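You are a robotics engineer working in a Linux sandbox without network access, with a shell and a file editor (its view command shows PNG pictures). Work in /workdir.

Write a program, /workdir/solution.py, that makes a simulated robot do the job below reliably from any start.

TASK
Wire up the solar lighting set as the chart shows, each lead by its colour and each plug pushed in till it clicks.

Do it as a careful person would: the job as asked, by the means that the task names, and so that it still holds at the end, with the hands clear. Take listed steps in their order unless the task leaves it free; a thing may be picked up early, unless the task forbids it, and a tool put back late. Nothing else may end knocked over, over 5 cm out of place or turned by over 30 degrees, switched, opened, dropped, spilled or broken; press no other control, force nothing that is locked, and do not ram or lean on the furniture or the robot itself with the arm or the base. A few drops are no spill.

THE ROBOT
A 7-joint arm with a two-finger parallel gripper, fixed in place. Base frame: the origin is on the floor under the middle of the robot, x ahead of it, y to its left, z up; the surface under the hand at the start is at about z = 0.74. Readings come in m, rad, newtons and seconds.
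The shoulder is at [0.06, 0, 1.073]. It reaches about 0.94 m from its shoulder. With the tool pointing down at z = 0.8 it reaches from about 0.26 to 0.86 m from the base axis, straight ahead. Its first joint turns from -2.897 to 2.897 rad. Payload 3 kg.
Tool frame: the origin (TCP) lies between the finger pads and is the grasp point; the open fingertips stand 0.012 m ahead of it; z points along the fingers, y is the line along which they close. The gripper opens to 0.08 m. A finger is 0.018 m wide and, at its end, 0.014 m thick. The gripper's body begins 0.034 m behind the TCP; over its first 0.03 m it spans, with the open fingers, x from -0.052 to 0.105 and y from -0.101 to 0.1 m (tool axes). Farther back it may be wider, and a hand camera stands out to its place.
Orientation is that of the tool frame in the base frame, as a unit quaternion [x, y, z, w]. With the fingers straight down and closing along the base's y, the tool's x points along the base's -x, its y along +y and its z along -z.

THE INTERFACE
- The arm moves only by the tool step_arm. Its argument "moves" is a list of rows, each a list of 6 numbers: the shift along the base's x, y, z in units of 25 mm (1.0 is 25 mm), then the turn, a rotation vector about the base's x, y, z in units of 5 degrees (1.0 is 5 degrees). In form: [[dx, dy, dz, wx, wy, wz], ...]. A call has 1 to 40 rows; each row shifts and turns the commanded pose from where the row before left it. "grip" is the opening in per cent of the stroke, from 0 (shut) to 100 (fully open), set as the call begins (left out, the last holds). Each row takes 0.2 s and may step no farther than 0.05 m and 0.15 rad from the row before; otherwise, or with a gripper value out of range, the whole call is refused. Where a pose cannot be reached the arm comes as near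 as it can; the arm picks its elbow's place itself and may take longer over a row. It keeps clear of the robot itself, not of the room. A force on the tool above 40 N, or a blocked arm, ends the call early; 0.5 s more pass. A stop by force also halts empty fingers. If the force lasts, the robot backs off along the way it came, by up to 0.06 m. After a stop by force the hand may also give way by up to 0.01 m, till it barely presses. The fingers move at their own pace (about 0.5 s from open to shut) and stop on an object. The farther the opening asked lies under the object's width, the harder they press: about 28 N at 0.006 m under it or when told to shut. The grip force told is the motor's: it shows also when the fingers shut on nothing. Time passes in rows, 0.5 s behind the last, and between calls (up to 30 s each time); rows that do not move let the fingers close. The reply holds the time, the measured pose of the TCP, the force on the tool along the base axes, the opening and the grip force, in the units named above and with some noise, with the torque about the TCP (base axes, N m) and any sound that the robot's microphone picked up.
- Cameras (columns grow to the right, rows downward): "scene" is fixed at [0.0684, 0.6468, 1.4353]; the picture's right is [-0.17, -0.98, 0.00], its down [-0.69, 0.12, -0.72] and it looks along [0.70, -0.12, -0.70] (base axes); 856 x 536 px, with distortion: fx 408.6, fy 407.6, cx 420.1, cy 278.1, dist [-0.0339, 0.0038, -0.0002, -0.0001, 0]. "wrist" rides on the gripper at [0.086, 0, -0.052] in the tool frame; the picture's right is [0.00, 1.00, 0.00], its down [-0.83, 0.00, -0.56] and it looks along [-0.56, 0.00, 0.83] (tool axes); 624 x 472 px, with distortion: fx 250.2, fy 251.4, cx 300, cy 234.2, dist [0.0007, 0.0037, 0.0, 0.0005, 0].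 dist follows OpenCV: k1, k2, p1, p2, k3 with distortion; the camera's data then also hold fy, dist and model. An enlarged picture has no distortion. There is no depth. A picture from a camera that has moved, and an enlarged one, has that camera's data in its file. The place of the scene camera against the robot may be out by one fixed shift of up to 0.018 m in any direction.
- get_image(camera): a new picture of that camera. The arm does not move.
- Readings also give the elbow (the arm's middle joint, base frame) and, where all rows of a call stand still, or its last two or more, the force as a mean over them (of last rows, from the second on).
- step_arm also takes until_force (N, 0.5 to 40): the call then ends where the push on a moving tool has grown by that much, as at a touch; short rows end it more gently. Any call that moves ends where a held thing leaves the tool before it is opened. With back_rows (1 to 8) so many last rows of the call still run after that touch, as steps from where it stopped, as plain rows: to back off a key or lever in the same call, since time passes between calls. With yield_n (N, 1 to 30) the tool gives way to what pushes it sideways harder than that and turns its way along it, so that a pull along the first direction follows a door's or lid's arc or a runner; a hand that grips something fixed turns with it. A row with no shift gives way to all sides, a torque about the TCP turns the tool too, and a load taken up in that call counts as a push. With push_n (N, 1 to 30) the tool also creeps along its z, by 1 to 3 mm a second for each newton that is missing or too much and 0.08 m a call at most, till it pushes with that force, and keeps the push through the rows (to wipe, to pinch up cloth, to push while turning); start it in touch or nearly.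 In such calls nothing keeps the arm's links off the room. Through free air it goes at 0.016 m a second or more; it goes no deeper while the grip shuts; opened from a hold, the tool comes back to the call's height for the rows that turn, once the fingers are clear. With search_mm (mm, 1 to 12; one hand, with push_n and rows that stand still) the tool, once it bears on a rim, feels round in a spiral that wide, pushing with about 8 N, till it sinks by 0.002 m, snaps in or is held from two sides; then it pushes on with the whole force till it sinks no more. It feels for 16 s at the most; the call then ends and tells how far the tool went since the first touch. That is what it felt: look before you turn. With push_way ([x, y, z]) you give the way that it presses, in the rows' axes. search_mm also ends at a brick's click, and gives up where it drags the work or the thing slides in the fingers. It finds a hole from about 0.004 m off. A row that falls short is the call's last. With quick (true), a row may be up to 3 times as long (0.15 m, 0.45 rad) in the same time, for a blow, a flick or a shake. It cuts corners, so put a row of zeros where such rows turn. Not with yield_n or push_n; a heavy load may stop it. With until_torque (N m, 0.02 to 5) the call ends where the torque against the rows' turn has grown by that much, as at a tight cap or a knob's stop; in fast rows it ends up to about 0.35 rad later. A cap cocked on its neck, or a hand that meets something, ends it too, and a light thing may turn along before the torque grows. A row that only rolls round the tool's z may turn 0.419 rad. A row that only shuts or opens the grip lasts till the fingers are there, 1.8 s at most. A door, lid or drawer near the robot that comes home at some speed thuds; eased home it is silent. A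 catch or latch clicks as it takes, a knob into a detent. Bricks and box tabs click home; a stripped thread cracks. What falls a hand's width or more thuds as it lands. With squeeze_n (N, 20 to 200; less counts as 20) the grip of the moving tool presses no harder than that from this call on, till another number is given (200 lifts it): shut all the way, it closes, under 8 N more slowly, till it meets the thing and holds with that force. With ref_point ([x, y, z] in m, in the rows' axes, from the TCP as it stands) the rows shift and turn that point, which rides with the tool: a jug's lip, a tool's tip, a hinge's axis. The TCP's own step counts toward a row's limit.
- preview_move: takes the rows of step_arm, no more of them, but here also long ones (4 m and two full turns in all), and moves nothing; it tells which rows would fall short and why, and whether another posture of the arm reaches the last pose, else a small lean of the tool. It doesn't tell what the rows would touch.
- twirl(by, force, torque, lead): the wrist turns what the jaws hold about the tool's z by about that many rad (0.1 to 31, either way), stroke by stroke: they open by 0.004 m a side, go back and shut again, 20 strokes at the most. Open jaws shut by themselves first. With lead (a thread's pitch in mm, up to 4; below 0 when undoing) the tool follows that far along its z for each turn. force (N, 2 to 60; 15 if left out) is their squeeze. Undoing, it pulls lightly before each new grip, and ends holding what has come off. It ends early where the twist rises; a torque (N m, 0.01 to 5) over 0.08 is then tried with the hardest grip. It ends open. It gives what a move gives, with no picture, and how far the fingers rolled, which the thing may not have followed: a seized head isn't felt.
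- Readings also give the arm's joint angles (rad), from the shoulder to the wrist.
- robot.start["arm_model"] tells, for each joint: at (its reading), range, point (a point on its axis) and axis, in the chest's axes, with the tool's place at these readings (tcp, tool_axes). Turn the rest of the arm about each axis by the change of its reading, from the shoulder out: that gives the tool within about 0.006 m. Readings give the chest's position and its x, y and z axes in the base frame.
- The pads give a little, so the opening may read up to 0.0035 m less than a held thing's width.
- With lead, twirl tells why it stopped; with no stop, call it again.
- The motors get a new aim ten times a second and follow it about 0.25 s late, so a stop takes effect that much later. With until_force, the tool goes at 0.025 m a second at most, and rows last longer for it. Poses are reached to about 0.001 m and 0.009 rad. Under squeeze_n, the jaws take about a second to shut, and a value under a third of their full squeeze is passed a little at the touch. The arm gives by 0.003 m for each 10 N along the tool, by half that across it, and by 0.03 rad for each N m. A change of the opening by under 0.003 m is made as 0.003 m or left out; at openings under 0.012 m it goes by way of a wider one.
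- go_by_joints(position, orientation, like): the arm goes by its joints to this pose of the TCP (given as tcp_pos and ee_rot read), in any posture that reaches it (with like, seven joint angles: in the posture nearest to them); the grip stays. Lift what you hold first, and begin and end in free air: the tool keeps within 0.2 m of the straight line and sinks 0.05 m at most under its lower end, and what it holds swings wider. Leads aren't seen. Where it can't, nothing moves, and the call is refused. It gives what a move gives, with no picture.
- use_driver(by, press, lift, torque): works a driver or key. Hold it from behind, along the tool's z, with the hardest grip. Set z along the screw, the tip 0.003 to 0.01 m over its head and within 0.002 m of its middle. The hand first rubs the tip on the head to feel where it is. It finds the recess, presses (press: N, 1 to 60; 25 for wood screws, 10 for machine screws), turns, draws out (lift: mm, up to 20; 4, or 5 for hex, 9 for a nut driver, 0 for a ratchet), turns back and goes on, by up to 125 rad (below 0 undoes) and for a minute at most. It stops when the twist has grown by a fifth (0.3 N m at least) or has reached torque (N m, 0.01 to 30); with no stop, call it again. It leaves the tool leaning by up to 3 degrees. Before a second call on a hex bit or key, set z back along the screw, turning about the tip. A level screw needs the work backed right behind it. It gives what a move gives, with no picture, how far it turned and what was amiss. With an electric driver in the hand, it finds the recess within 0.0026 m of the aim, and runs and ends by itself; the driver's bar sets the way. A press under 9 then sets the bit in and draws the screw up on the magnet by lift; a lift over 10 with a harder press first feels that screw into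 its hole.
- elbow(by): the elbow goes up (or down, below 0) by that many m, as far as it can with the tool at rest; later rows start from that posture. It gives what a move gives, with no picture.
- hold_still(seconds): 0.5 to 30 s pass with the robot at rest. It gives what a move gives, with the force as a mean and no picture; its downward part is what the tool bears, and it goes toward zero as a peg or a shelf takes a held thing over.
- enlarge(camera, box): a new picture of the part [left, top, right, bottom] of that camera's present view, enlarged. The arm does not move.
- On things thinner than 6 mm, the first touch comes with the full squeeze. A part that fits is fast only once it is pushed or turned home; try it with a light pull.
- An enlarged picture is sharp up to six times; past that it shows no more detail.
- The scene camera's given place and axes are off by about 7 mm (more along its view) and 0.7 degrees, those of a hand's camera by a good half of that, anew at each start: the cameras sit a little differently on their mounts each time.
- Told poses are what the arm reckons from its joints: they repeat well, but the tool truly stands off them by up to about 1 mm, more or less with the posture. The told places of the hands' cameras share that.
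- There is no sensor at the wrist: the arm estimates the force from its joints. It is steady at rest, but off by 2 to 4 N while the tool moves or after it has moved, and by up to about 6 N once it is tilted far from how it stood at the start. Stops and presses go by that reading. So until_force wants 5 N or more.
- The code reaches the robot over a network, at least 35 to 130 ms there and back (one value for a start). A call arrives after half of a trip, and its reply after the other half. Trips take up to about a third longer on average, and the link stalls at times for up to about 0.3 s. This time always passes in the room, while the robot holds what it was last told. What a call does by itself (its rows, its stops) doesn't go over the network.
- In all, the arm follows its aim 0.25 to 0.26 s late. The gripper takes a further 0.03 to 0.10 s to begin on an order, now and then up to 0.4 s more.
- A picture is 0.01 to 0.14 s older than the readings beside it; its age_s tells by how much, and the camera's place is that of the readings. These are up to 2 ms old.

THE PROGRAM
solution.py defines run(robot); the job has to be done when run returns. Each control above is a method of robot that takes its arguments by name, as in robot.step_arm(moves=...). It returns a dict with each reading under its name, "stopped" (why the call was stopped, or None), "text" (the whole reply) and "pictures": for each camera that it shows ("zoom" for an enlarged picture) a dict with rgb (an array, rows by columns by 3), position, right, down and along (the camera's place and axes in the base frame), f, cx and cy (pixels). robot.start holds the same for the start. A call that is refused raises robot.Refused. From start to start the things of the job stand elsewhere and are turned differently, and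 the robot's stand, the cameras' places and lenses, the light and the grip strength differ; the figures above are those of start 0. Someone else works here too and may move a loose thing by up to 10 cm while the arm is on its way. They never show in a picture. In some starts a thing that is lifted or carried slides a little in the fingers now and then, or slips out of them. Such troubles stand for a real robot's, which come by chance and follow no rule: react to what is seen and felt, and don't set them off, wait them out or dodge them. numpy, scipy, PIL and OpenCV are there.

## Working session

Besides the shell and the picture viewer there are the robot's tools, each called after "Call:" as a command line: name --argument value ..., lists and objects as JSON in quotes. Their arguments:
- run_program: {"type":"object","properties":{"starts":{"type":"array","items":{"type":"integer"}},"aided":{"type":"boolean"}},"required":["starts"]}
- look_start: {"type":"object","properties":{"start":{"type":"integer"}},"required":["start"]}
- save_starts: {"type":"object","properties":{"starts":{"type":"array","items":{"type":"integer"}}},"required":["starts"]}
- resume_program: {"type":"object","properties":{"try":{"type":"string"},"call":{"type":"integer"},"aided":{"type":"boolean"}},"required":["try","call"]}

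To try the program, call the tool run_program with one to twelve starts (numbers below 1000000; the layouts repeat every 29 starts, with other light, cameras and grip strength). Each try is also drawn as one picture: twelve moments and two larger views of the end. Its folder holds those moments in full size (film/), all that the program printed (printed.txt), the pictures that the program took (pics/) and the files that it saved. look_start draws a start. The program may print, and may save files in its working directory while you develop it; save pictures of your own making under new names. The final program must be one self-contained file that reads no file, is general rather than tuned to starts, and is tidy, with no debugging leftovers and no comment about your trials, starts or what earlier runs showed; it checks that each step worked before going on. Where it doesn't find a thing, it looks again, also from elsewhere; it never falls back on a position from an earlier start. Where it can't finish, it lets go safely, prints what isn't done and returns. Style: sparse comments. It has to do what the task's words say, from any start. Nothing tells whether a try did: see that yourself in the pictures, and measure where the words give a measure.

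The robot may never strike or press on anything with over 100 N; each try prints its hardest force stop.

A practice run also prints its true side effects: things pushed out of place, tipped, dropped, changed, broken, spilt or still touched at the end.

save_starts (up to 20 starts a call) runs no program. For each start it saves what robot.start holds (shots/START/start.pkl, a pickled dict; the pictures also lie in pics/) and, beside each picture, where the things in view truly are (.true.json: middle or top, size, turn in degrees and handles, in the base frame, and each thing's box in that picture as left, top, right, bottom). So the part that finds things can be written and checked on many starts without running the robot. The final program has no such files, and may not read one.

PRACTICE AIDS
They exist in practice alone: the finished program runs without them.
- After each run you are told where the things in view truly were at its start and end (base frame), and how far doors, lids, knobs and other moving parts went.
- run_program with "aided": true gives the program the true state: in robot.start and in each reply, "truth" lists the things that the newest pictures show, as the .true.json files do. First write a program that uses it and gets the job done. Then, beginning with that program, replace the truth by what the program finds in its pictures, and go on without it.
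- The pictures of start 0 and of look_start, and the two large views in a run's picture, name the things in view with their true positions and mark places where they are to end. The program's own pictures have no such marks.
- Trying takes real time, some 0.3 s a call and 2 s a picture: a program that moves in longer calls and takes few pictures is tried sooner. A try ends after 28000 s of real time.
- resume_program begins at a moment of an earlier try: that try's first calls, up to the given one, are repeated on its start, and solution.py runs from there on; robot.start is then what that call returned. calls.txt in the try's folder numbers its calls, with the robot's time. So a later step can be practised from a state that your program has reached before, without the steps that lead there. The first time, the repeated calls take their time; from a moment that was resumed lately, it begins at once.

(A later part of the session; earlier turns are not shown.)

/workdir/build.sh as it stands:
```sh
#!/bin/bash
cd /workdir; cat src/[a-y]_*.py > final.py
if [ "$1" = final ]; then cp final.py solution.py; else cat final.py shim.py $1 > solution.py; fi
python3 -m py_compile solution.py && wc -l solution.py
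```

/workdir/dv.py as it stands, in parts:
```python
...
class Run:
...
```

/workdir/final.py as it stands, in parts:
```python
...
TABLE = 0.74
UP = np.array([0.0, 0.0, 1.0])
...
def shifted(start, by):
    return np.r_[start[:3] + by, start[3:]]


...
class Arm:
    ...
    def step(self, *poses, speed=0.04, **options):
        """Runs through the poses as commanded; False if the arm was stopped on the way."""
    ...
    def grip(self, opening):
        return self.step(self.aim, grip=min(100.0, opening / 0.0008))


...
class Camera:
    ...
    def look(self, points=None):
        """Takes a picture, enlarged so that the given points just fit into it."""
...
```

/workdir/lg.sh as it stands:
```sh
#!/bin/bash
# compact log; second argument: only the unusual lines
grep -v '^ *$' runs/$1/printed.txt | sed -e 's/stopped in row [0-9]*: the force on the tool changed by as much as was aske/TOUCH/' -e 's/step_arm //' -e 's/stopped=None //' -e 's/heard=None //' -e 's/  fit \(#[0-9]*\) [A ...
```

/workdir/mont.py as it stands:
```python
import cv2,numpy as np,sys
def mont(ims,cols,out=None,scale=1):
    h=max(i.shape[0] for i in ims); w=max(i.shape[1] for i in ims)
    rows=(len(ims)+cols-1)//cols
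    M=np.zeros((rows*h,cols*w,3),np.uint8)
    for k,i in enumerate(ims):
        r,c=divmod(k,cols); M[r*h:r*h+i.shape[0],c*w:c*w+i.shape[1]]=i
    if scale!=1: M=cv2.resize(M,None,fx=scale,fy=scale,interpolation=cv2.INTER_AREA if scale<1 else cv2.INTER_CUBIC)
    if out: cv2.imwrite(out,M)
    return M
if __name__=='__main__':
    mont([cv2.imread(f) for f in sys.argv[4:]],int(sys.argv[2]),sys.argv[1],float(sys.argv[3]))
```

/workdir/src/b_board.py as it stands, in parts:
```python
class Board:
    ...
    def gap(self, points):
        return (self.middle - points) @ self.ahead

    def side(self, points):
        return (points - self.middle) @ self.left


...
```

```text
                                                                                                                                                                                                                                                                                                                                                                                                                                                                                                                                                                                                                                                                                                                                                                                                                                                                                                                                                                                                                                                                                                                                                                                                                                                                                                                                                                                                                                                                                                                                                                                                                                                                                                                                                                                 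                                                                                                                                                                                                                                                                                                                                                                                                                                                                                                                                                                                                                                                                                                                                                     
END seated [0, 1, 2, 3, 4, 5, 6, 7, 8, 9] calls 353 real 909

start 34: the program ran to its end; ended at 539 s after 298 calls; force stops 0; side effects: none; picture: runs/022_start34/film.png
truly, at the start (base frame, m): yellow lead middle [0.476, 0.257, 0.743]; yellow plug middle [0.516, 0.363, 0.746], turned -41.0 degrees; yellow plug middle [0.574, 0.311, 0.747], turned -41.0 degrees; yellow lead middle [0.228, 0.535, 0.743]; yellow plug middle [0.303, 0.618, 0.746], turned -63.0 degrees; yellow plug middle [0.339, 0.547, 0.746], turned -63.0 degrees; red lead middle [0.42, 0.446, 0.743]; red plug middle [0.443, 0.556, 0.746], turned -32.0 degrees; red plug middle [0.51, 0.514, 0.746], turned -32.0 degrees; white lead middle [0.673, 0.187, 0.743]; white plug middle [0.741, 0.276, 0.746], turned -58.0 degrees; white plug middle [0.783, 0.208, 0.746], turned -58.0 degrees; white lead middle [0.604, 0.29, 0.743]; white plug middle [0.625, 0.401, 0.746], turned -32.0 degrees; white plug middle [0.693, 0.359, 0.746], turned -32.0 degrees
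truly, at the end (base frame, m): yellow lead middle [0.456, 0.494, 0.76]; yellow plug middle [0.501, 0.597, 0.78], turned -45.0 degrees; yellow plug middle [0.556, 0.541, 0.78], turned -45.0 degrees; yellow lead middle [0.365, 0.587, 0.76]; yellow plug middle [0.411, 0.686, 0.78], turned -45.0 degrees; yellow plug middle [0.469, 0.628, 0.78], turned -46.0 degrees; red lead middle [0.571, 0.383, 0.758]; red plug middle [0.591, 0.506, 0.779], turned -45.0 degrees; red plug middle [0.697, 0.4, 0.779], turned -45.0 degrees; white lead middle [0.742, 0.209, 0.76]; white plug middle [0.79, 0.307, 0.78], turned -45.0 degrees; white plug middle [0.842, 0.255, 0.78], turned -44.0 degrees; white lead middle [0.665, 0.338, 0.788]; white plug middle [0.626, 0.47, 0.78], turned -44.0 degrees; white plug middle [0.759, 0.338, 0.78], turned -45.0 degrees
                                                                                                                                                                                                                                                                                                                                                                                                                                                                                                                                                                                                                                                                                                                                                                                                                                                                                                                                                                                                                                                                                                                                                                                                                                                                                                                                                                                                                                                                                                                                                                                                          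                                                                                                                                                                                                                                                                                                                                                                                                                                                                                                                                                                                                                                                                                                                                                                                                                                                                                                                            
END seated [0, 1, 2, 3, 4, 5, 6, 7, 8, 9] calls 298 real 810

start 35: the program ran to its end; ended at 583 s after 310 calls; force stops 0; side effects: none; picture: runs/022_start35/film.png
truly, at the start (base frame, m): yellow lead middle [0.491, -0.17, 0.743]; yellow plug middle [0.599, -0.137, 0.746], turned -94.0 degrees; yellow plug middle [0.593, -0.217, 0.746], turned -94.0 degrees; yellow lead middle [0.483, 0.133, 0.743]; yellow plug middle [0.59, 0.169, 0.746], turned -92.0 degrees; yellow plug middle [0.587, 0.09, 0.746], turned -92.0 degrees; red lead middle [0.574, 0.033, 0.743]; red plug middle [0.68, 0.069, 0.746], turned -92.0 degrees; red plug middle [0.678, -0.011, 0.746], turned -92.0 degrees; white lead middle [0.528, -0.334, 0.743]; white plug middle [0.631, -0.288, 0.746], turned -87.0 degrees; white plug middle [0.636, -0.367, 0.746], turned -87.0 degrees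; white lead middle [0.577, -0.136, 0.744]; white plug middle [0.684, -0.098, 0.746], turned -92.0 degrees; white plug middle [0.681, -0.179, 0.746], turned -92.0 degrees
truly, at the end (base frame, m): yellow lead middle [0.622, -0.018, 0.761]; yellow plug middle [0.726, 0.018, 0.78], turned -90.0 degrees; yellow plug middle [0.726, -0.06, 0.78], turned -90.0 degrees; yellow lead middle [0.623, 0.106, 0.76]; yellow plug middle [0.726, 0.145, 0.78], turned -90.0 degrees; yellow plug middle [0.726, 0.062, 0.78], turned -90.0 degrees; red lead middle [0.63, -0.185, 0.754]; red plug middle [0.726, -0.11, 0.78], turned -90.0 degrees; red plug middle [0.726, -0.26, 0.779], turned -90.0 degrees; white lead middle [0.623, -0.431, 0.76]; white plug middle [0.726, -0.392, 0.78], turned -90.0 degrees; white plug middle [0.726, -0.465, 0.78], turned -90.0 degrees; white lead middle [0.63, -0.253, 0.76]; white plug middle [0.726, -0.16, 0.78], turned -90.0 degrees; white plug middle [0.726, -0.348, 0.78], turned -91.0 degrees
                                                                                                                                                                                                                                                                                                                                                                                                                                                                                                                                                                                                                                                                                                                                                                                                                                                                                                                                                                                                                                                                                                                                                                                                                                                                                                                                                                                                                       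                                                                                                                                                                                                                                                                                                                                                                                                                                                                                                                                                                                                                                                                                                                                                                                                                                                                                                                                                                                                                                                                                                               
END seated [0, 1, 2, 3, 4, 5, 6, 7, 8, 9] calls 310 real 875

start 36: the program ran to its end; ended at 593 s after 320 calls; force stops 0; side effects: none; picture: runs/022_start36/film.png
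truly, at the start (base frame, m): yellow lead middle [0.497, -0.24, 0.743]; yellow plug middle [0.589, -0.176, 0.746], turned -76.0 degrees; yellow plug middle [0.609, -0.253, 0.746], turned -76.0 degrees; yellow lead middle [0.512, 0.21, 0.743]; yellow plug middle [0.624, 0.196, 0.746], turned -118.0 degrees; yellow plug middle [0.586, 0.125, 0.747], turned -118.0 degrees; red lead middle [0.584, 0.093, 0.743]; red plug middle [0.682, 0.148, 0.746], turned -82.0 degrees; red plug middle [0.694, 0.069, 0.746], turned -82.0 degrees; white lead middle [0.493, -0.349, 0.743]; white plug middle [0.606, -0.345, 0.746], turned -109.0 degrees; white plug middle [0.58, -0.42, 0.746], turned -109.0 degrees; white lead middle [0.584, -0.019, 0.743]; white plug middle [0.691, 0.015, 0.746], turned -93.0 degrees; white plug middle [0.687, -0.065, 0.746], turned -93.0 degrees
truly, at the end (base frame, m): yellow lead middle [0.622, 0.032, 0.761]; yellow plug middle [0.726, 0.068, 0.78], turned -90.0 degrees; yellow plug middle [0.726, -0.01, 0.78], turned -90.0 degrees; yellow lead middle [0.622, 0.151, 0.76]; yellow plug middle [0.726, 0.195, 0.78], turned -90.0 degrees; yellow plug middle [0.726, 0.112, 0.78], turned -90.0 degrees; red lead middle [0.627, -0.135, 0.77]; red plug middle [0.726, -0.06, 0.78], turned -90.0 degrees; red plug middle [0.726, -0.21, 0.78], turned -90.0 degrees; white lead middle [0.623, -0.376, 0.76]; white plug middle [0.726, -0.342, 0.78], turned -90.0 degrees; white plug middle [0.726, -0.415, 0.78], turned -90.0 degrees; white lead middle [0.632, -0.202, 0.758]; white plug middle [0.726, -0.11, 0.78], turned -90.0 degrees; white plug middle [0.726, -0.298, 0.78], turned -90.0 degrees
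                                                                                                                                                                                                                                                                                                                                                                                                                                                                                                                                                                                                                                                                                                                                                                                                                                                                                                                                                                                                                                                                                                                                                                                                                                                                                                                                                                                                                                                                                                                                                                                                                                                                                                                                                                                                                                                                                                                                                                                                                                                                                                                                                                                                                                                                                                                                                                                                                                                                                                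                                      
END seated [0, 1, 2, 3, 4, 5, 6, 7, 8, 9] calls 320 real 857

start 37: the program ran to its end; ended at 493 s after 274 calls; force stops 0; side effects: none; picture: runs/022_start37/film.png
truly, at the start (base frame, m): yellow lead middle [0.494, -0.138, 0.743]; yellow plug middle [0.606, -0.137, 0.746], turned -111.0 degrees; yellow plug middle [0.578, -0.212, 0.746], turned -111.0 degrees; yellow lead middle [0.403, 0.242, 0.743]; yellow plug middle [0.515, 0.24, 0.746], turned -112.0 degrees; yellow plug middle [0.486, 0.166, 0.746], turned -112.0 degrees; red lead middle [0.479, 0.036, 0.744]; red plug middle [0.566, 0.107, 0.746], turned -70.0 degrees; red plug middle [0.592, 0.032, 0.747], turned -72.0 degrees; white lead middle [0.436, -0.25, 0.743]; white plug middle [0.547, -0.264, 0.746], turned -118.0 degrees; white plug middle [0.51, -0.335, 0.746], turned -118.0 degrees; white lead middle [0.487, -0.03, 0.744]; white plug middle [0.598, -0.009, 0.746], turned -100.0 degrees; white plug middle [0.583, -0.087, 0.746], turned -102.0 degrees
truly, at the end (base frame, m): yellow lead middle [0.572, 0.076, 0.76]; yellow plug middle [0.676, 0.118, 0.78], turned -90.0 degrees; yellow plug middle [0.676, 0.04, 0.78], turned -90.0 degrees; yellow lead middle [0.573, 0.206, 0.76]; yellow plug middle [0.676, 0.245, 0.78], turned -90.0 degrees; yellow plug middle [0.676, 0.162, 0.78], turned -90.0 degrees; red lead middle [0.56, -0.048, 0.753]; red plug middle [0.676, -0.01, 0.78], turned -90.0 degrees; red plug middle [0.602, 0.007, 0.747], turned -30.0 degrees; white lead middle [0.573, -0.325, 0.76]; white plug middle [0.676, -0.292, 0.78], turned -90.0 degrees; white plug middle [0.676, -0.365, 0.78], turned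 -91.0 degrees; white lead middle [0.582, -0.143, 0.759]; white plug middle [0.676, -0.06, 0.78], turned -90.0 degrees; white plug middle [0.676, -0.248, 0.779], turned -91.0 degrees
                                                                                                                                                                                                                                                                                                                                                                                                                                                                                                                                                                                                                                                                                                                                                                                                                                                                                                                                                                                                                                                                                                                                                                                                                                                                                                                                                                                                                                                                                                                                                                                                                                                                                                                                                                                                                                                                                                                                                                                                                                                                                                                                                                                                                                                                                                         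                                                                                                                                                                                                                                
END seated [0, 1, 2, 3, 4, 5, 7, 8, 9] calls 274 real 741

start 38: the program ran to its end; ended at 600 s after 315 calls; force stops 0; side effects: none; picture: runs/022_start38/film.png
truly, at the start (base frame, m): yellow lead middle [0.518, -0.363, 0.744]; yellow plug middle [0.621, -0.322, 0.746], turned -86.0 degrees; yellow plug middle [0.626, -0.4, 0.747], turned -95.0 degrees; yellow lead middle [0.569, 0.062, 0.743]; yellow plug middle [0.657, 0.131, 0.746], turned -73.0 degrees; yellow plug middle [0.681, 0.055, 0.746], turned -73.0 degrees; red lead middle [0.58, -0.078, 0.743]; red plug middle [0.664, -0.001, 0.746], turned -67.0 degrees; red plug middle [0.691, -0.076, 0.746], turned -69.0 degrees; white lead middle [0.572, -0.449, 0.743]; white plug middle [0.682, -0.47, 0.746], turned -122.0 degrees; white plug middle [0.641, -0.538, 0.746], turned -121.0 degrees; white lead middle [0.524, -0.129, 0.744]; white plug middle [0.639, -0.134, 0.747], turned -107.0 degrees; white plug middle [0.603, -0.206, 0.746], turned -112.0 degrees
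truly, at the end (base frame, m): yellow lead middle [0.624, 0.054, 0.757]; yellow plug middle [0.726, 0.095, 0.779], turned -90.0 degrees; yellow plug middle [0.726, 0.012, 0.78], turned -91.0 degrees; yellow lead middle [0.627, -0.072, 0.762]; yellow plug middle [0.726, -0.032, 0.78], turned -90.0 degrees; yellow plug middle [0.726, -0.11, 0.78], turned -90.0 degrees; red lead middle [0.628, -0.234, 0.761]; red plug middle [0.726, -0.16, 0.779], turned -90.0 degrees; red plug middle [0.726, -0.31, 0.78], turned -90.0 degrees; white lead middle [0.623, -0.481, 0.759]; white plug middle [0.726, -0.442, 0.78], turned -90.0 degrees; white plug middle [0.726, -0.515, 0.78], turned -90.0 degrees; white lead middle [0.63, -0.302, 0.759]; white plug middle [0.726, -0.21, 0.78], turned -90.0 degrees; white plug middle [0.726, -0.398, 0.78], turned -90.0 degrees
                                                                                                                                                                                                                                                                                                                                                                                                                                                                                                                                                                                                                                                                                                                                                                                                                                                                                                                                                                                                                                                                                                                                                                                                                                                                                                                                                                                                                                                                                                                                                                                            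                                                                                                                                                                                                                                                                                                                                                                                                                                                                                                                                                                                                                                                                                                                                                                                                                                                                                                                                          
END seated [0, 1, 2, 3, 4, 5, 6, 7, 8, 9] calls 315 real 864

start 39: the program ran to its end; ended at 494 s after 295 calls; force stops 0; side effects: none; picture: runs/022_start39/film.png
truly, at the start (base frame, m): yellow lead middle [0.54, -0.309, 0.744]; yellow plug middle [0.619, -0.229, 0.746], turned -63.0 degrees; yellow plug middle [0.653, -0.301, 0.746], turned -66.0 degrees; yellow lead middle [0.556, 0.177, 0.743]; yellow plug middle [0.666, 0.201, 0.746], turned -98.0 degrees; yellow plug middle [0.655, 0.122, 0.746], turned -98.0 degrees; red lead middle [0.576, -0.002, 0.743]; red plug middle [0.671, 0.059, 0.746], turned -78.0 degrees; red plug middle [0.688, -0.019, 0.746], turned -78.0 degrees; white lead middle [0.558, -0.383, 0.744]; white plug middle [0.676, -0.391, 0.746], turned -110.0 degrees; white plug middle [0.636, -0.448, 0.746], turned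 -106.0 degrees; white lead middle [0.537, -0.14, 0.743]; white plug middle [0.642, -0.1, 0.746], turned -90.0 degrees; white plug middle [0.642, -0.179, 0.746], turned -90.0 degrees
truly, at the end (base frame, m): yellow lead middle [0.622, 0.026, 0.76]; yellow plug middle [0.726, 0.068, 0.78], turned -90.0 degrees; yellow plug middle [0.726, -0.01, 0.78], turned -90.0 degrees; yellow lead middle [0.623, 0.156, 0.76]; yellow plug middle [0.726, 0.195, 0.78], turned -90.0 degrees; yellow plug middle [0.726, 0.112, 0.78], turned -90.0 degrees; red lead middle [0.627, -0.134, 0.758]; red plug middle [0.726, -0.06, 0.78], turned -90.0 degrees; red plug middle [0.726, -0.21, 0.78], turned -90.0 degrees; white lead middle [0.623, -0.375, 0.759]; white plug middle [0.726, -0.342, 0.78], turned -90.0 degrees; white plug middle [0.726, -0.415, 0.779], turned -90.0 degrees; white lead middle [0.63, -0.203, 0.758]; white plug middle [0.726, -0.11, 0.78], turned -90.0 degrees; white plug middle [0.726, -0.298, 0.78], turned -89.0 degrees
                                                                                                                                                                                                                                                                                                                                                                                                                                                                                                                                                                                                                                                                                                                                                                                                                                                                                                                                                                                                                                                                                                                                                                                                                                                                                                                                                                                                          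                                                                                                                                                                                                                                                                                                                                                                                                                                                                                                                                                                                                                                                                                                                                                                                                                                                                                                                                                                                                                                                                                                                            
END seated [0, 1, 2, 3, 4, 5, 6, 7, 8, 9] calls 295 real 776

start 41: the program ran to its end; ended at 607 s after 337 calls; force stops 0; side effects: none; picture: runs/022_start41/film.png
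truly, at the start (base frame, m): yellow lead middle [0.574, -0.086, 0.744]; yellow plug middle [0.686, -0.105, 0.746], turned -115.0 degrees; yellow plug middle [0.645, -0.17, 0.746], turned -120.0 degrees; yellow lead middle [0.501, 0.246, 0.743]; yellow plug middle [0.603, 0.294, 0.746], turned -86.0 degrees; yellow plug middle [0.609, 0.214, 0.746], turned -86.0 degrees; red lead middle [0.518, 0.088, 0.744]; red plug middle [0.601, 0.174, 0.746], turned -65.0 degrees; red plug middle [0.625, 0.092, 0.747], turned -60.0 degrees; white lead middle [0.494, -0.272, 0.743]; white plug middle [0.604, -0.248, 0.746], turned -99.0 degrees; white plug middle [0.592, -0.327, 0.746], turned -99.0 degrees; white lead middle [0.566, 0.005, 0.745]; white plug middle [0.681, 0.04, 0.746], turned -92.0 degrees; white plug middle [0.661, -0.037, 0.746], turned -88.0 degrees
truly, at the end (base frame, m): yellow lead middle [0.622, 0.126, 0.76]; yellow plug middle [0.726, 0.168, 0.78], turned -90.0 degrees; yellow plug middle [0.726, 0.09, 0.78], turned -90.0 degrees; yellow lead middle [0.624, 0.262, 0.759]; yellow plug middle [0.726, 0.295, 0.78], turned -90.0 degrees; yellow plug middle [0.726, 0.212, 0.78], turned -91.0 degrees; red lead middle [0.603, 0.003, 0.753]; red plug middle [0.726, 0.04, 0.78], turned -90.0 degrees; red plug middle [0.654, 0.033, 0.748], turned -38.0 degrees; white lead middle [0.623, -0.276, 0.76]; white plug middle [0.726, -0.242, 0.78], turned -90.0 degrees; white plug middle [0.726, -0.315, 0.78], turned -90.0 degrees; white lead middle [0.632, -0.094, 0.76]; white plug middle [0.726, -0.01, 0.78], turned -90.0 degrees; white plug middle [0.726, -0.198, 0.78], turned -90.0 degrees
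                                                                                                                                                                                                                                                                                                                                                                                                                                                                                                                                                                                                                                                                                                                                                                                                                                                                                                                                                                                                                                                                                                                                                                                                                                                                                                                                                                                                                                                                                                                                                                                                                                                                                                                                                                                                                                                                                                                                                                                                                                                                                                                                                                                                                                                                                                                                                                                                                                                                                                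                                         
END seated [0, 1, 2, 3, 4, 5, 7, 8, 9] calls 337 real 890

start 42: the program ran to its end; ended at 534 s after 291 calls; force stops 0; side effects: none; picture: runs/022_start42/film.png
truly, at the start (base frame, m): yellow lead middle [0.559, 0.3, 0.743]; yellow plug middle [0.645, 0.374, 0.746], turned -70.0 degrees; yellow plug middle [0.672, 0.299, 0.746], turned -70.0 degrees; yellow lead middle [0.262, 0.591, 0.743]; yellow plug middle [0.322, 0.686, 0.746], turned -53.0 degrees; yellow plug middle [0.37, 0.623, 0.746], turned -53.0 degrees; red lead middle [0.433, 0.435, 0.745]; red plug middle [0.47, 0.54, 0.746], turned -40.0 degrees; red plug middle [0.51, 0.505, 0.747], turned -28.0 degrees; white lead middle [0.646, 0.164, 0.743]; white plug middle [0.707, 0.259, 0.746], turned -54.0 degrees; white plug middle [0.755, 0.195, 0.746], turned -54.0 degrees; white lead middle [0.46, 0.396, 0.743]; white plug middle [0.559, 0.45, 0.746], turned -82.0 degrees; white plug middle [0.57, 0.371, 0.746], turned -82.0 degrees
truly, at the end (base frame, m): yellow lead middle [0.455, 0.495, 0.76]; yellow plug middle [0.5, 0.597, 0.78], turned -46.0 degrees; yellow plug middle [0.556, 0.541, 0.78], turned -46.0 degrees; yellow lead middle [0.369, 0.583, 0.76]; yellow plug middle [0.411, 0.686, 0.78], turned -46.0 degrees; yellow plug middle [0.469, 0.628, 0.78], turned -45.0 degrees; red lead middle [0.577, 0.38, 0.759]; red plug middle [0.591, 0.506, 0.78], turned -45.0 degrees; red plug middle [0.697, 0.4, 0.78], turned -46.0 degrees; white lead middle [0.741, 0.211, 0.76]; white plug middle [0.79, 0.307, 0.78], turned -45.0 degrees; white plug middle [0.842, 0.255, 0.78], turned -46.0 degrees; white lead middle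 [0.624, 0.339, 0.758]; white plug middle [0.626, 0.471, 0.78], turned -45.0 degrees; white plug middle [0.759, 0.338, 0.78], turned -46.0 degrees
                                                                                                                                                                                                                                                                                                                                                                                                                                                                                                                                                                                                                                                                                                                                                                                                                                                                                                                                                                                                                                                                                                                                                                                                                                                                                                                                                                                                                                                                                                                                                                                                                                                                                                                                                                                                                                                                                                                                                                                                                                                                                                                                                                                                                                                                                                                                             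                                                                                                                                                                                         
END seated [0, 1, 2, 3, 4, 5, 6, 7, 8, 9] calls 291 real 809

start 43: the program ran to its end; ended at 627 s after 334 calls; force stops 0; side effects: none; picture: runs/022_start43/film.png
truly, at the start (base frame, m): yellow lead middle [0.574, -0.186, 0.743]; yellow plug middle [0.687, -0.187, 0.746], turned -111.0 degrees; yellow plug middle [0.658, -0.261, 0.746], turned -111.0 degrees; yellow lead middle [0.554, 0.209, 0.743]; yellow plug middle [0.659, 0.25, 0.746], turned -89.0 degrees; yellow plug middle [0.66, 0.171, 0.746], turned -89.0 degrees; red lead middle [0.571, 0.026, 0.743]; red plug middle [0.651, 0.105, 0.746], turned -65.0 degrees; red plug middle [0.683, 0.032, 0.746], turned -65.0 degrees; white lead middle [0.537, -0.38, 0.743]; white plug middle [0.635, -0.325, 0.746], turned -81.0 degrees; white plug middle [0.647, -0.404, 0.746], turned -81.0 degrees; white lead middle [0.517, -0.022, 0.744]; white plug middle [0.623, 0.021, 0.746], turned -86.0 degrees; white plug middle [0.62, -0.06, 0.746], turned -89.0 degrees
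truly, at the end (base frame, m): yellow lead middle [0.626, 0.048, 0.761]; yellow plug middle [0.726, 0.068, 0.78], turned -90.0 degrees; yellow plug middle [0.726, -0.01, 0.78], turned -90.0 degrees; yellow lead middle [0.623, 0.152, 0.76]; yellow plug middle [0.726, 0.195, 0.78], turned -90.0 degrees; yellow plug middle [0.726, 0.112, 0.78], turned -91.0 degrees; red lead middle [0.625, -0.131, 0.759]; red plug middle [0.726, -0.06, 0.78], turned -90.0 degrees; red plug middle [0.726, -0.21, 0.78], turned -90.0 degrees; white lead middle [0.623, -0.381, 0.759]; white plug middle [0.726, -0.342, 0.78], turned -90.0 degrees; white plug middle [0.726, -0.415, 0.78], turned -90.0 degrees; white lead middle [0.632, -0.219, 0.765]; white plug middle [0.726, -0.11, 0.78], turned -89.0 degrees; white plug middle [0.726, -0.298, 0.78], turned -90.0 degrees
                                                                                                                                                                                                                                                                                                                                                                                                                                                                                                                                                                                                                                                                                                                                                                                                                                                                                                                                                                                                                                                                                                                                                                                                                                                                                                                                                                                                                                                                                                                                                                                                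                                                                                                                                                                                                                                                                                                                                                                                                                                                                                                                                                                                                                                                                                                                                                                                                                                                                                                                                      
END seated [0, 1, 2, 3, 4, 5, 6, 7, 8, 9] calls 334 real 906
```

```bash
cd /workdir; for s in 37 41 31; do echo == $s; ./lg.sh 022_start$s q | grep -v hindrance| cut -c1-110; done; python3 sv.py 022_start37 200 400 022_start41 260 400
```

```text
== 37
  cable #133 Y True g257 s-75 z13 y72 -> g390 s278 z16 y61 top 262
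  cable #243 Y True g204 s211 z13 y79 -> g138 s155 z16 y0 top 83
Not done, as no remaining plug could be found and taken: the red lead from socket 5 to socket 7 is not fully p
END seated [0, 1, 2, 3, 4, 5, 7, 8, 9] calls 274 real 741
== 41
  cable #114 Y True g142 s210 z13 y-30 -> g138 s215 z16 y0 top 83
  cable #130 Y True g123 s213 z13 y-14 -> g153 s215 z16 y0 top 83
  cable #145 Y True g165 s224 z13 y-27 -> g168 s215 z16 y0 top 83
  cable #160 Y True g182 s217 z13 y-20 -> g186 s215 z16 y0 top 83
  cable #177 Y True g155 s211 z13 y-3 -> g156 s230 z16 y0 top 83
  cable #216 Y True g225 s-59 z13 y64 -> g406 s200 z16 y90 top 269
Not done, as no remaining plug could be found and taken: the red lead from socket 5 to socket 7 is not fully p
END seated [0, 1, 2, 3, 4, 5, 7, 8, 9] calls 337 real 890
== 31
  cable #138 W True g250 s-13 z13 y89 -> g390 s-190 z16 y90 top 268
  cable #152 Y True g247 s-49 z13 y63 -> g370 s125 z16 y90 top 263
  cable #232 W True g251 s-206 z13 y7 -> g138 s-190 z16 y0 top 83
  cable #247 W True g277 s-233 z13 y-57 -> g325 s-160 z16 y-90 top 263
  grasp #259 g215 s118 z13 y5 w=0.0000 
  EMPTY at let_go #259 g215 s117 z13 y5
  cable #261 W True g215 s118 z13 y-175 -> g213 s20 z16 y0 top 83
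survey #277 t=533 seated=0123489 n=10 HIDDEN W[g11.9 s-407.2 z6.5 y-31.6 p0.0]
 fit #281 W[g216.1 s-129.0 z6.5 y94.5 p0.0] q=0.00 err(fwd 27.8 lat -72.7 z -8.5 yaw 83.7) tilt 55
   #295 heard=pop F=[0.2, -0.6, -0.2] w=0.0156 
  cable #295 R True g85 s-61 z13 y25 -> g221 s-41 z16 y-29 top 83
   #304 stopped=TOUCH F=[-0.5, -3.1, -0.5] w=0.0116 
  PRESS #307 0 True
   #312 stopped=TOUCH F=[-1.6, -1.0, -1.2] w=0.0116 
  PRESS #315 1 True
   #320 stopped=TOUCH F=[-0.6, -1.3, 0.3] w=0.0112 
  PRESS #323 2 True
   #328 stopped=TOUCH F=[-3.2, 0.2, -0.2] w=0.0116 
  PRESS #331 3 True
  EMPTY at let_go #335 g23 s40 z50 y-0
  PRESS #337 4 False
   #342 stopped=TOUCH F=[-2.7, -0.4, -1.0] w=0.0116 
  PRESS #345 8 True
   #350 stopped=TOUCH F=[-1.0, -0.2, 0.2] w=0.0116 
  PRESS #353 9 True
  cable #369 R True g255 s-59 z13 y40 -> g293 s-40 z16 y90 top 262
survey #385 t=728 seated=012389 n=10 HIDDEN W[g7.7 s-341.4 z6.5 y-4.7 p0.0] HIDDEN W[g8.9 s-270.7 z6.5 y-16.0 
survey #419 t=778 seated=0123689 n=10 HIDDEN W[g7.9 s-339.9 z6.5 y-3.0 p0.0] HIDDEN W[g9.2 s-270.8 z6.5 y-16.0
survey #454 t=832 seated=01234689 n=10 HIDDEN W[g6.2 s-338.1 z6.5 y-1.2 p0.0] HIDDEN W[g7.6 s-270.2 z6.5 y-14.
survey #470 t=853 seated=01234689 n=10 HIDDEN W[g7.1 s-340.5 z6.5 y-4.7 p0.0] HIDDEN W[g7.4 s-265.5 z6.5 y-9.9
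survey #486 t=880 seated=01234689 n=10 HIDDEN W[g152.3 s-336.1 z6.5 y-61.4 p0.0]
Not done, as no remaining plug could be found and taken: the white lead from socket 6 to socket 8 is not fully
END seated [0, 1, 2, 3, 4, 6, 8, 9] calls 486 real 1222
12
```

View /workdir/tmp/b.png

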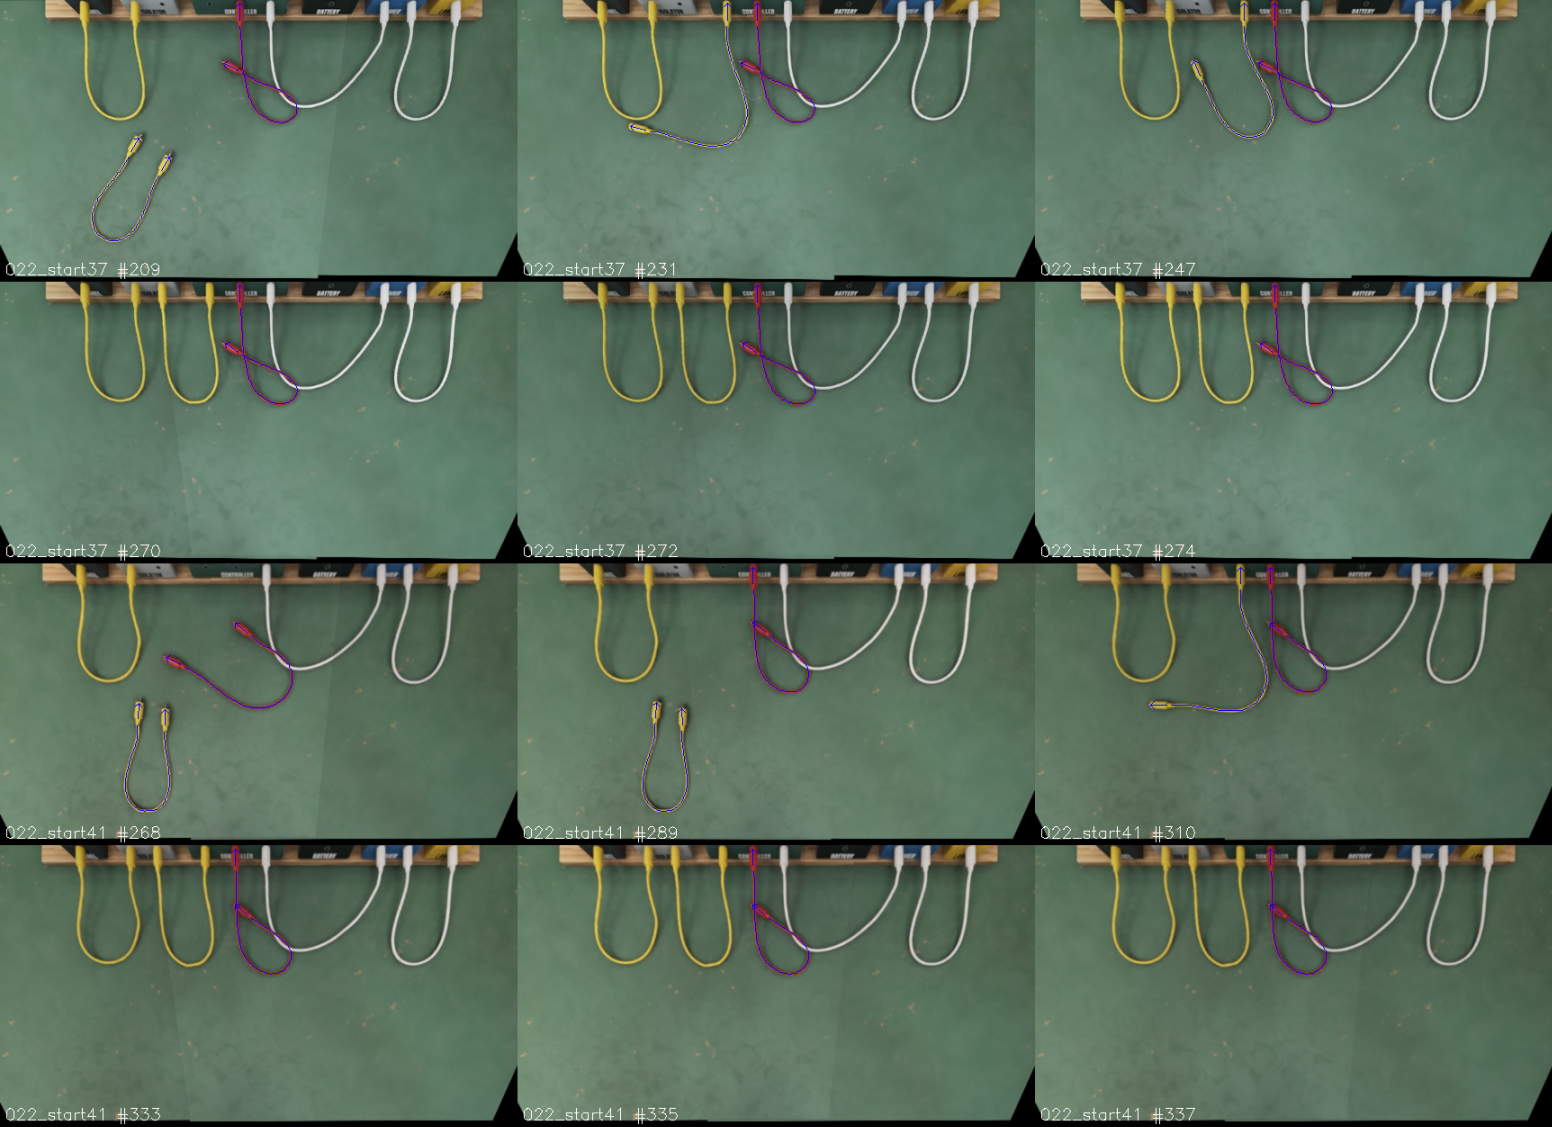

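```bash
cd /workdir && python3 sv.py 022_start31 110 490; ./lg.sh 022_start31 | sed -n '/survey #1[2-9]/,/survey #3/p' | grep -v hindr | cut -c1-120 | head -50
```

```text
17
survey #127 t=204 seated=0189 n=10 
  grasp #133 g250 s-13 z13 y89 w=0.0027 
  cable #138 W True g250 s-13 z13 y89 -> g390 s-190 z16 y90 top 268
survey #142 t=253 seated=0189 n=10 
  grasp #147 g247 s-49 z13 y63 w=0.0034 
  cable #152 Y True g247 s-49 z13 y63 -> g370 s125 z16 y90 top 263
survey #158 t=304 seated=0189 n=10 
 fit #162 R[g132.6 s162.1 z8.3 y98.5 p2.5] q=0.85 err(fwd 0.0 lat 0.3 z 0.6 yaw 1.7) tilt 90
  grasp #167 g129 s138 z16 y99 w=0.0112 
  insert #171 4 True w=0.0112 tilt 30.7
survey #177 t=339 seated=01489 n=10 
 fit #181 Y[g225.0 s97.5 z8.4 y9.2 p-1.2] q=1.00 err(fwd -1.8 lat 1.3 z 1.8 yaw 0.3) tilt 90
  grasp #187 g249 s94 z16 y9 w=0.0116 
  insert #192 3 True w=0.0116 tilt 31.5
survey #198 t=376 seated=013489 n=10 
 fit #202 Y[g222.2 s203.0 z6.9 y67.0 p-0.1] q=0.98 err(fwd -0.2 lat 0.1 z -0.1 yaw 0.2) tilt 90
  grasp #210 g232 s181 z16 y67 w=0.0112 
  insert #214 2 True w=0.0112 tilt 31.8
survey #220 t=412 seated=0123489 n=10 
  grasp #227 g251 s-206 z13 y7 w=0.0031 
  cable #232 W True g251 s-206 z13 y7 -> g138 s-190 z16 y0 top 83
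survey #236 t=440 seated=0123489 n=10 
  grasp #242 g277 s-233 z13 y-57 w=0.0031 
  cable #247 W True g277 s-233 z13 y-57 -> g325 s-160 z16 y-90 top 263
survey #251 t=486 seated=0123489 n=10 
  grasp #259 g215 s118 z13 y5 w=0.0000 
  EMPTY at let_go #259 g215 s117 z13 y5
  cable #261 W True g215 s118 z13 y-175 -> g213 s20 z16 y0 top 83
survey #277 t=533 seated=0123489 n=10 HIDDEN W[g11.9 s-407.2 z6.5 y-31.6 p0.0]
 fit #281 W[g216.1 s-129.0 z6.5 y94.5 p0.0] q=0.00 err(fwd 27.8 lat -72.7 z -8.5 yaw 83.7) tilt 55
survey #285 t=547 seated=0123489 n=10 
  grasp #290 g85 s-61 z13 y25 w=0.0027 
   #295 heard=pop F=[0.2, -0.6, -0.2] w=0.0156 
  cable #295 R True g85 s-61 z13 y25 -> g221 s-41 z16 y-29 top 83
survey #299 t=572 seated=0123489 n=10 
   #304 stopped=TOUCH F=[-0.5, -3.1, -0.5] w=0.0116 
  PRESS #307 0 True
   #312 stopped=TOUCH F=[-1.6, -1.0, -1.2] w=0.0116 
  PRESS #315 1 True
   #320 stopped=TOUCH F=[-0.6, -1.3, 0.3] w=0.0112 
  PRESS #323 2 True
   #328 stopped=TOUCH F=[-3.2, 0.2, -0.2] w=0.0116 
  PRESS #331 3 True
  EMPTY at let_go #335 g23 s40 z50 y-0
  PRESS #337 4 False
   #342 stopped=TOUCH F=[-2.7, -0.4, -1.0] w=0.0116 
  PRESS #345 8 True
   #350 stopped=TOUCH F=[-1.0, -0.2, 0.2] w=0.0116 
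  PRESS #353 9 True
survey #359 t=667 seated=012389 n=10 
```

View /workdir/tmp/b.png

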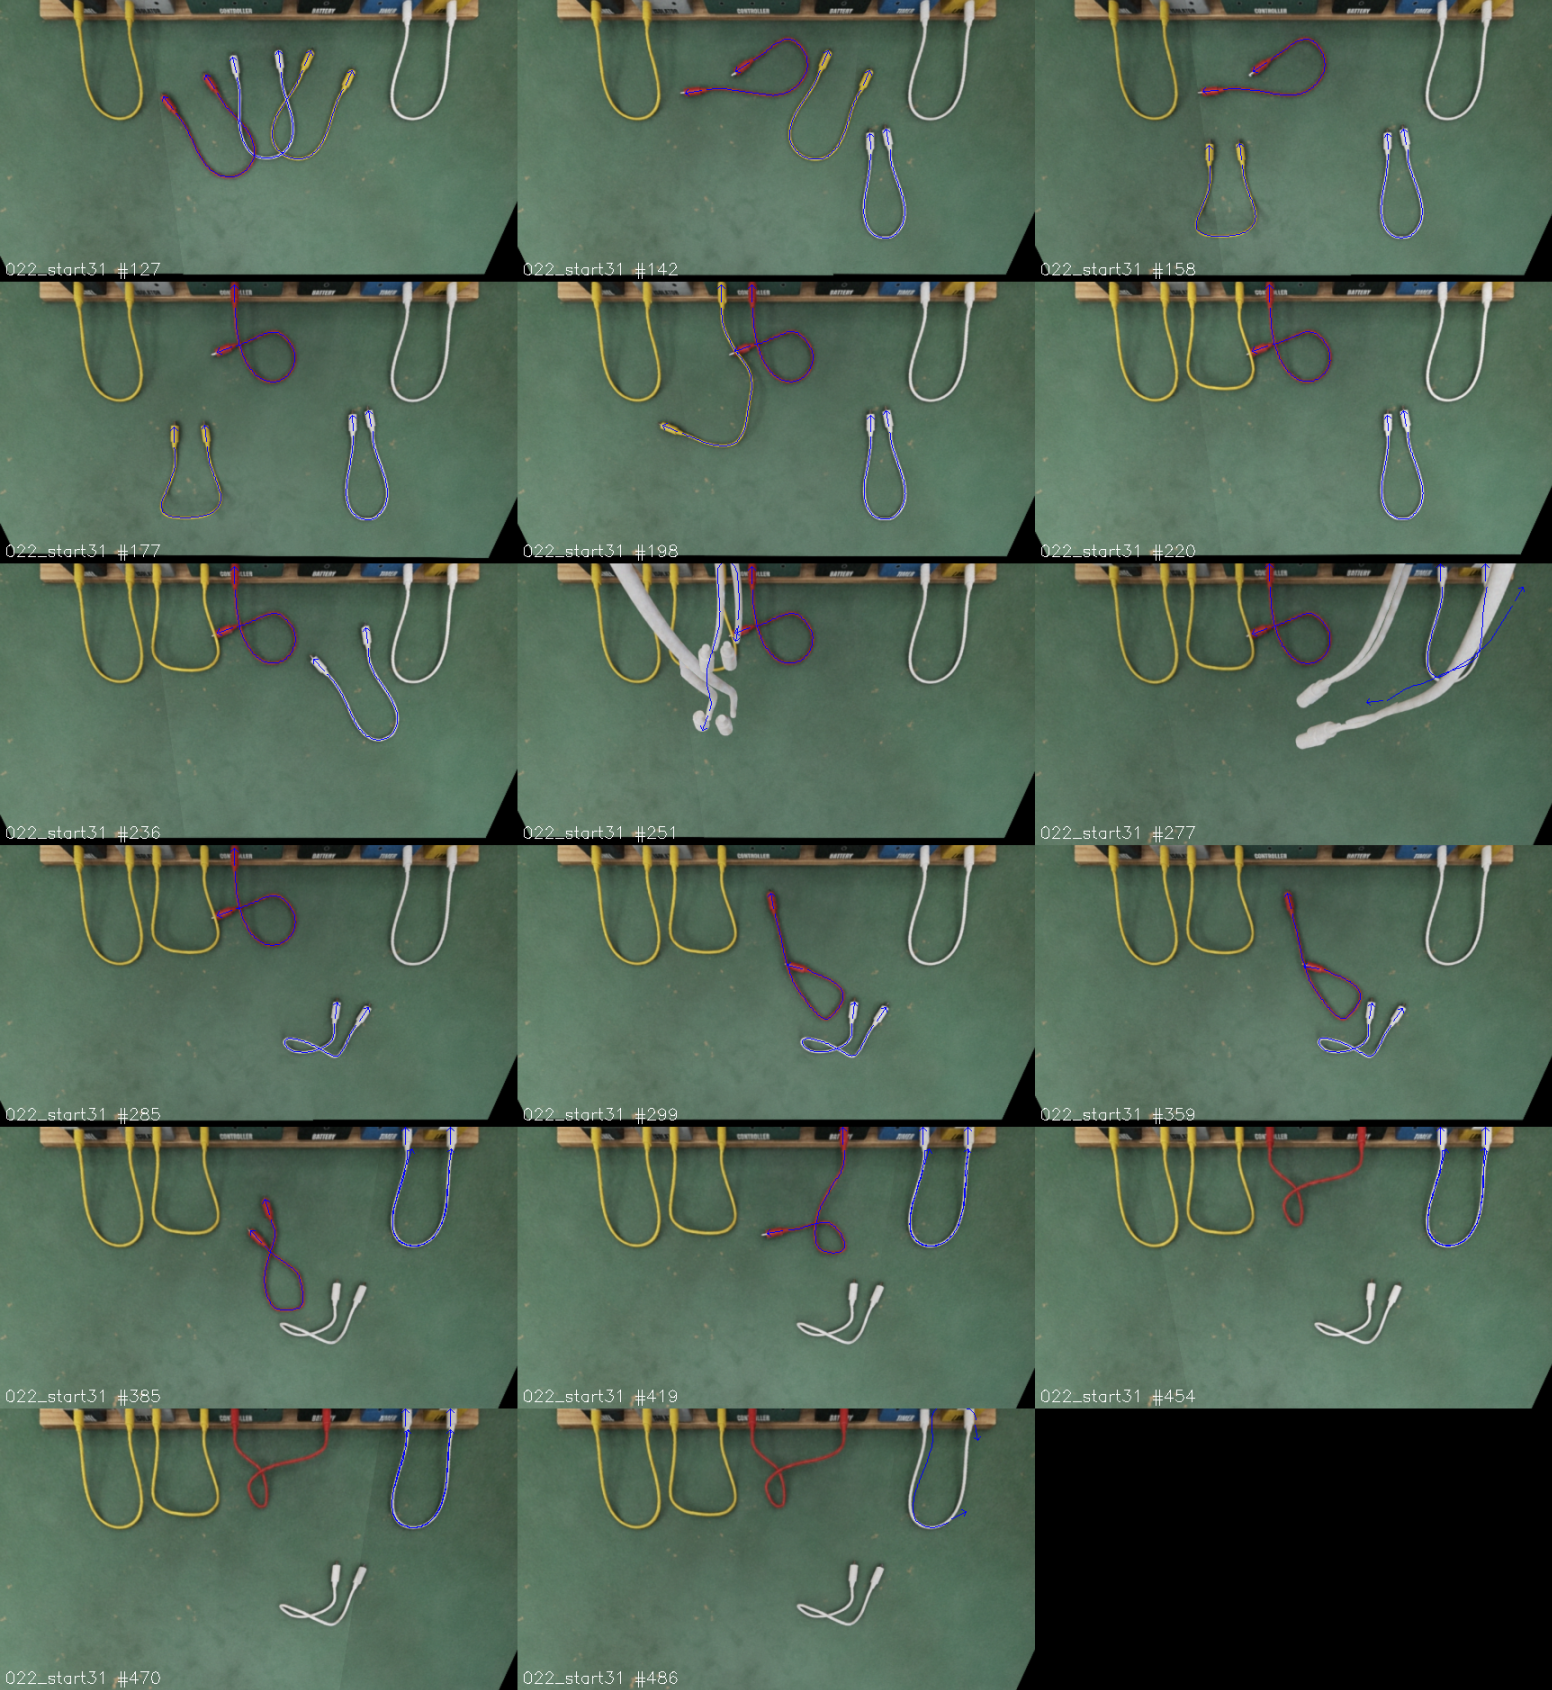

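```bash
cd /workdir && python3 - <<'E'
from dv import *
R=Run('022_start31'); b=R.board
for e in R.calls:
    if 238<=e[1]<=249:
        r=e[3]; t=np.array(r['tcp_pos'])
        print(e[1],e[2],'g%5.1f s%5.1f z%5.1f'%(b.gap(t)*1e3,b.side(t)*1e3,(t[2]-TABLE)*1e3),r['ft_force'],r['gripper_width'],r['grasp_force'],r.get('heard'),str(r['stopped'])[:20])
E
cat > x6.py <<'E'
def experiment(job):
    arm, b = job.arm, job.board; ims = []
    def shot():
        v = job.camera.look(np.array([arm.tcp + arm.axes @ [0, y, z] for y in (-.035, .035) for z in (-.03, .02)])); ims.append(v.rgb[::-1, ::-1, ::-1]); print(arm.width)
    shot(); arm.grip(0.016); shot(); arm.step(shifted(arm.aim, .03 * UP)); shot(); arm.grip(0.05); shot()
    cv2.imwrite('hand.png', np.vstack([np.hstack(ims[:2]), np.hstack(ims[2:])]))
E
python3 mkres.py 022_start31 245 x6.py
```

```text
238 step_arm g277.1 s-233.3 z 52.2 [-0.8, -0.2, 0.5] 0.016 0.0 None None
239 step_arm g276.8 s-232.9 z 18.7 [-1.2, -0.2, 1.0] 0.016 0.1 None None
240 step_arm g276.6 s-233.9 z 19.3 [0.0, -1.9, 1.0] 0.016 0.0 None None
241 step_arm g276.6 s-234.1 z 13.0 [0.6, -0.7, 1.3] 0.016 0.0 None None
242 step_arm g276.6 s-234.1 z 13.0 [0.5, -0.8, 1.4] 0.0031 42.2 None None
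243 step_arm g113.4 s-126.6 z263.4 [-0.6, -0.5, -0.1] 0.0031 41.6 None None
244 step_arm g271.1 s-160.1 z113.2 [0.0, -0.6, 0.9] 0.0031 42.2 None None
245 step_arm g325.8 s-159.8 z 15.8 [0.4, -0.2, 0.6] 0.0031 42.2 None None
246 step_arm g325.8 s-159.8 z 15.8 [0.4, -0.2, 0.5] 0.016 0.0 None None
247 step_arm g220.9 s-160.0 z270.0 [-1.1, -0.7, 0.1] 0.016 0.0 None None
249 step_arm g227.2 s  0.2 z380.4 [-0.8, -0.3, -0.1] 0.0799 0.0 None None
1441 solution.py
```

Call:
resume_program --try "022_start31" --call 245 --aided true

```text
start 31: the program ran to its end; ended at 483 s after 7 calls; force stops 0; side effects: none; picture: runs/023_start31/film.png
truly, at the start (base frame, m): yellow lead middle [0.515, 0.335, 0.743]; yellow plug middle [0.6, 0.408, 0.746], turned -69.0 degrees; yellow plug middle [0.628, 0.333, 0.746], turned -70.0 degrees; yellow lead middle [0.224, 0.627, 0.743]; yellow plug middle [0.301, 0.709, 0.746], turned -64.0 degrees; yellow plug middle [0.336, 0.638, 0.746], turned -64.0 degrees; red lead middle [0.39, 0.412, 0.744]; red plug middle [0.372, 0.528, 0.746], turned -9.0 degrees; red plug middle [0.45, 0.501, 0.746], turned -10.0 degrees; white lead middle [0.685, 0.167, 0.743]; white plug middle [0.744, 0.263, 0.746], turned -52.0 degrees; white plug middle [0.793, 0.2, 0.746], turned -52.0 degrees; white lead middle [0.471, 0.384, 0.746]; white plug middle [0.503, 0.493, 0.746], turned -35.0 degrees; white plug middle [0.565, 0.443, 0.747], turned -37.0 degrees
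truly, at the end (base frame, m): yellow lead middle [0.425, 0.533, 0.764]; yellow plug middle [0.465, 0.632, 0.78], turned -45.0 degrees; yellow plug middle [0.52, 0.577, 0.78], turned -44.0 degrees; yellow lead middle [0.334, 0.618, 0.76]; yellow plug middle [0.375, 0.722, 0.78], turned -45.0 degrees; yellow plug middle [0.434, 0.663, 0.78], turned -45.0 degrees; red lead middle [0.532, 0.451, 0.751]; red plug middle [0.556, 0.541, 0.78], turned -45.0 degrees; red plug middle [0.485, 0.504, 0.747], turned 68.0 degrees; white lead middle [0.706, 0.245, 0.76]; white plug middle [0.755, 0.342, 0.78], turned -45.0 degrees; white plug middle [0.807, 0.29, 0.78], turned -45.0 degrees; white lead middle [0.507, 0.209, 0.759]; white plug middle [0.557, 0.298, 0.747], turned -54.0 degrees; white plug middle [0.584, 0.255, 0.747], turned -30.0 degrees
0.0031
0.016
0.016
0.05
END seated [0, 1, 2, 3, 4, 8, 9] calls 252 real 7
```

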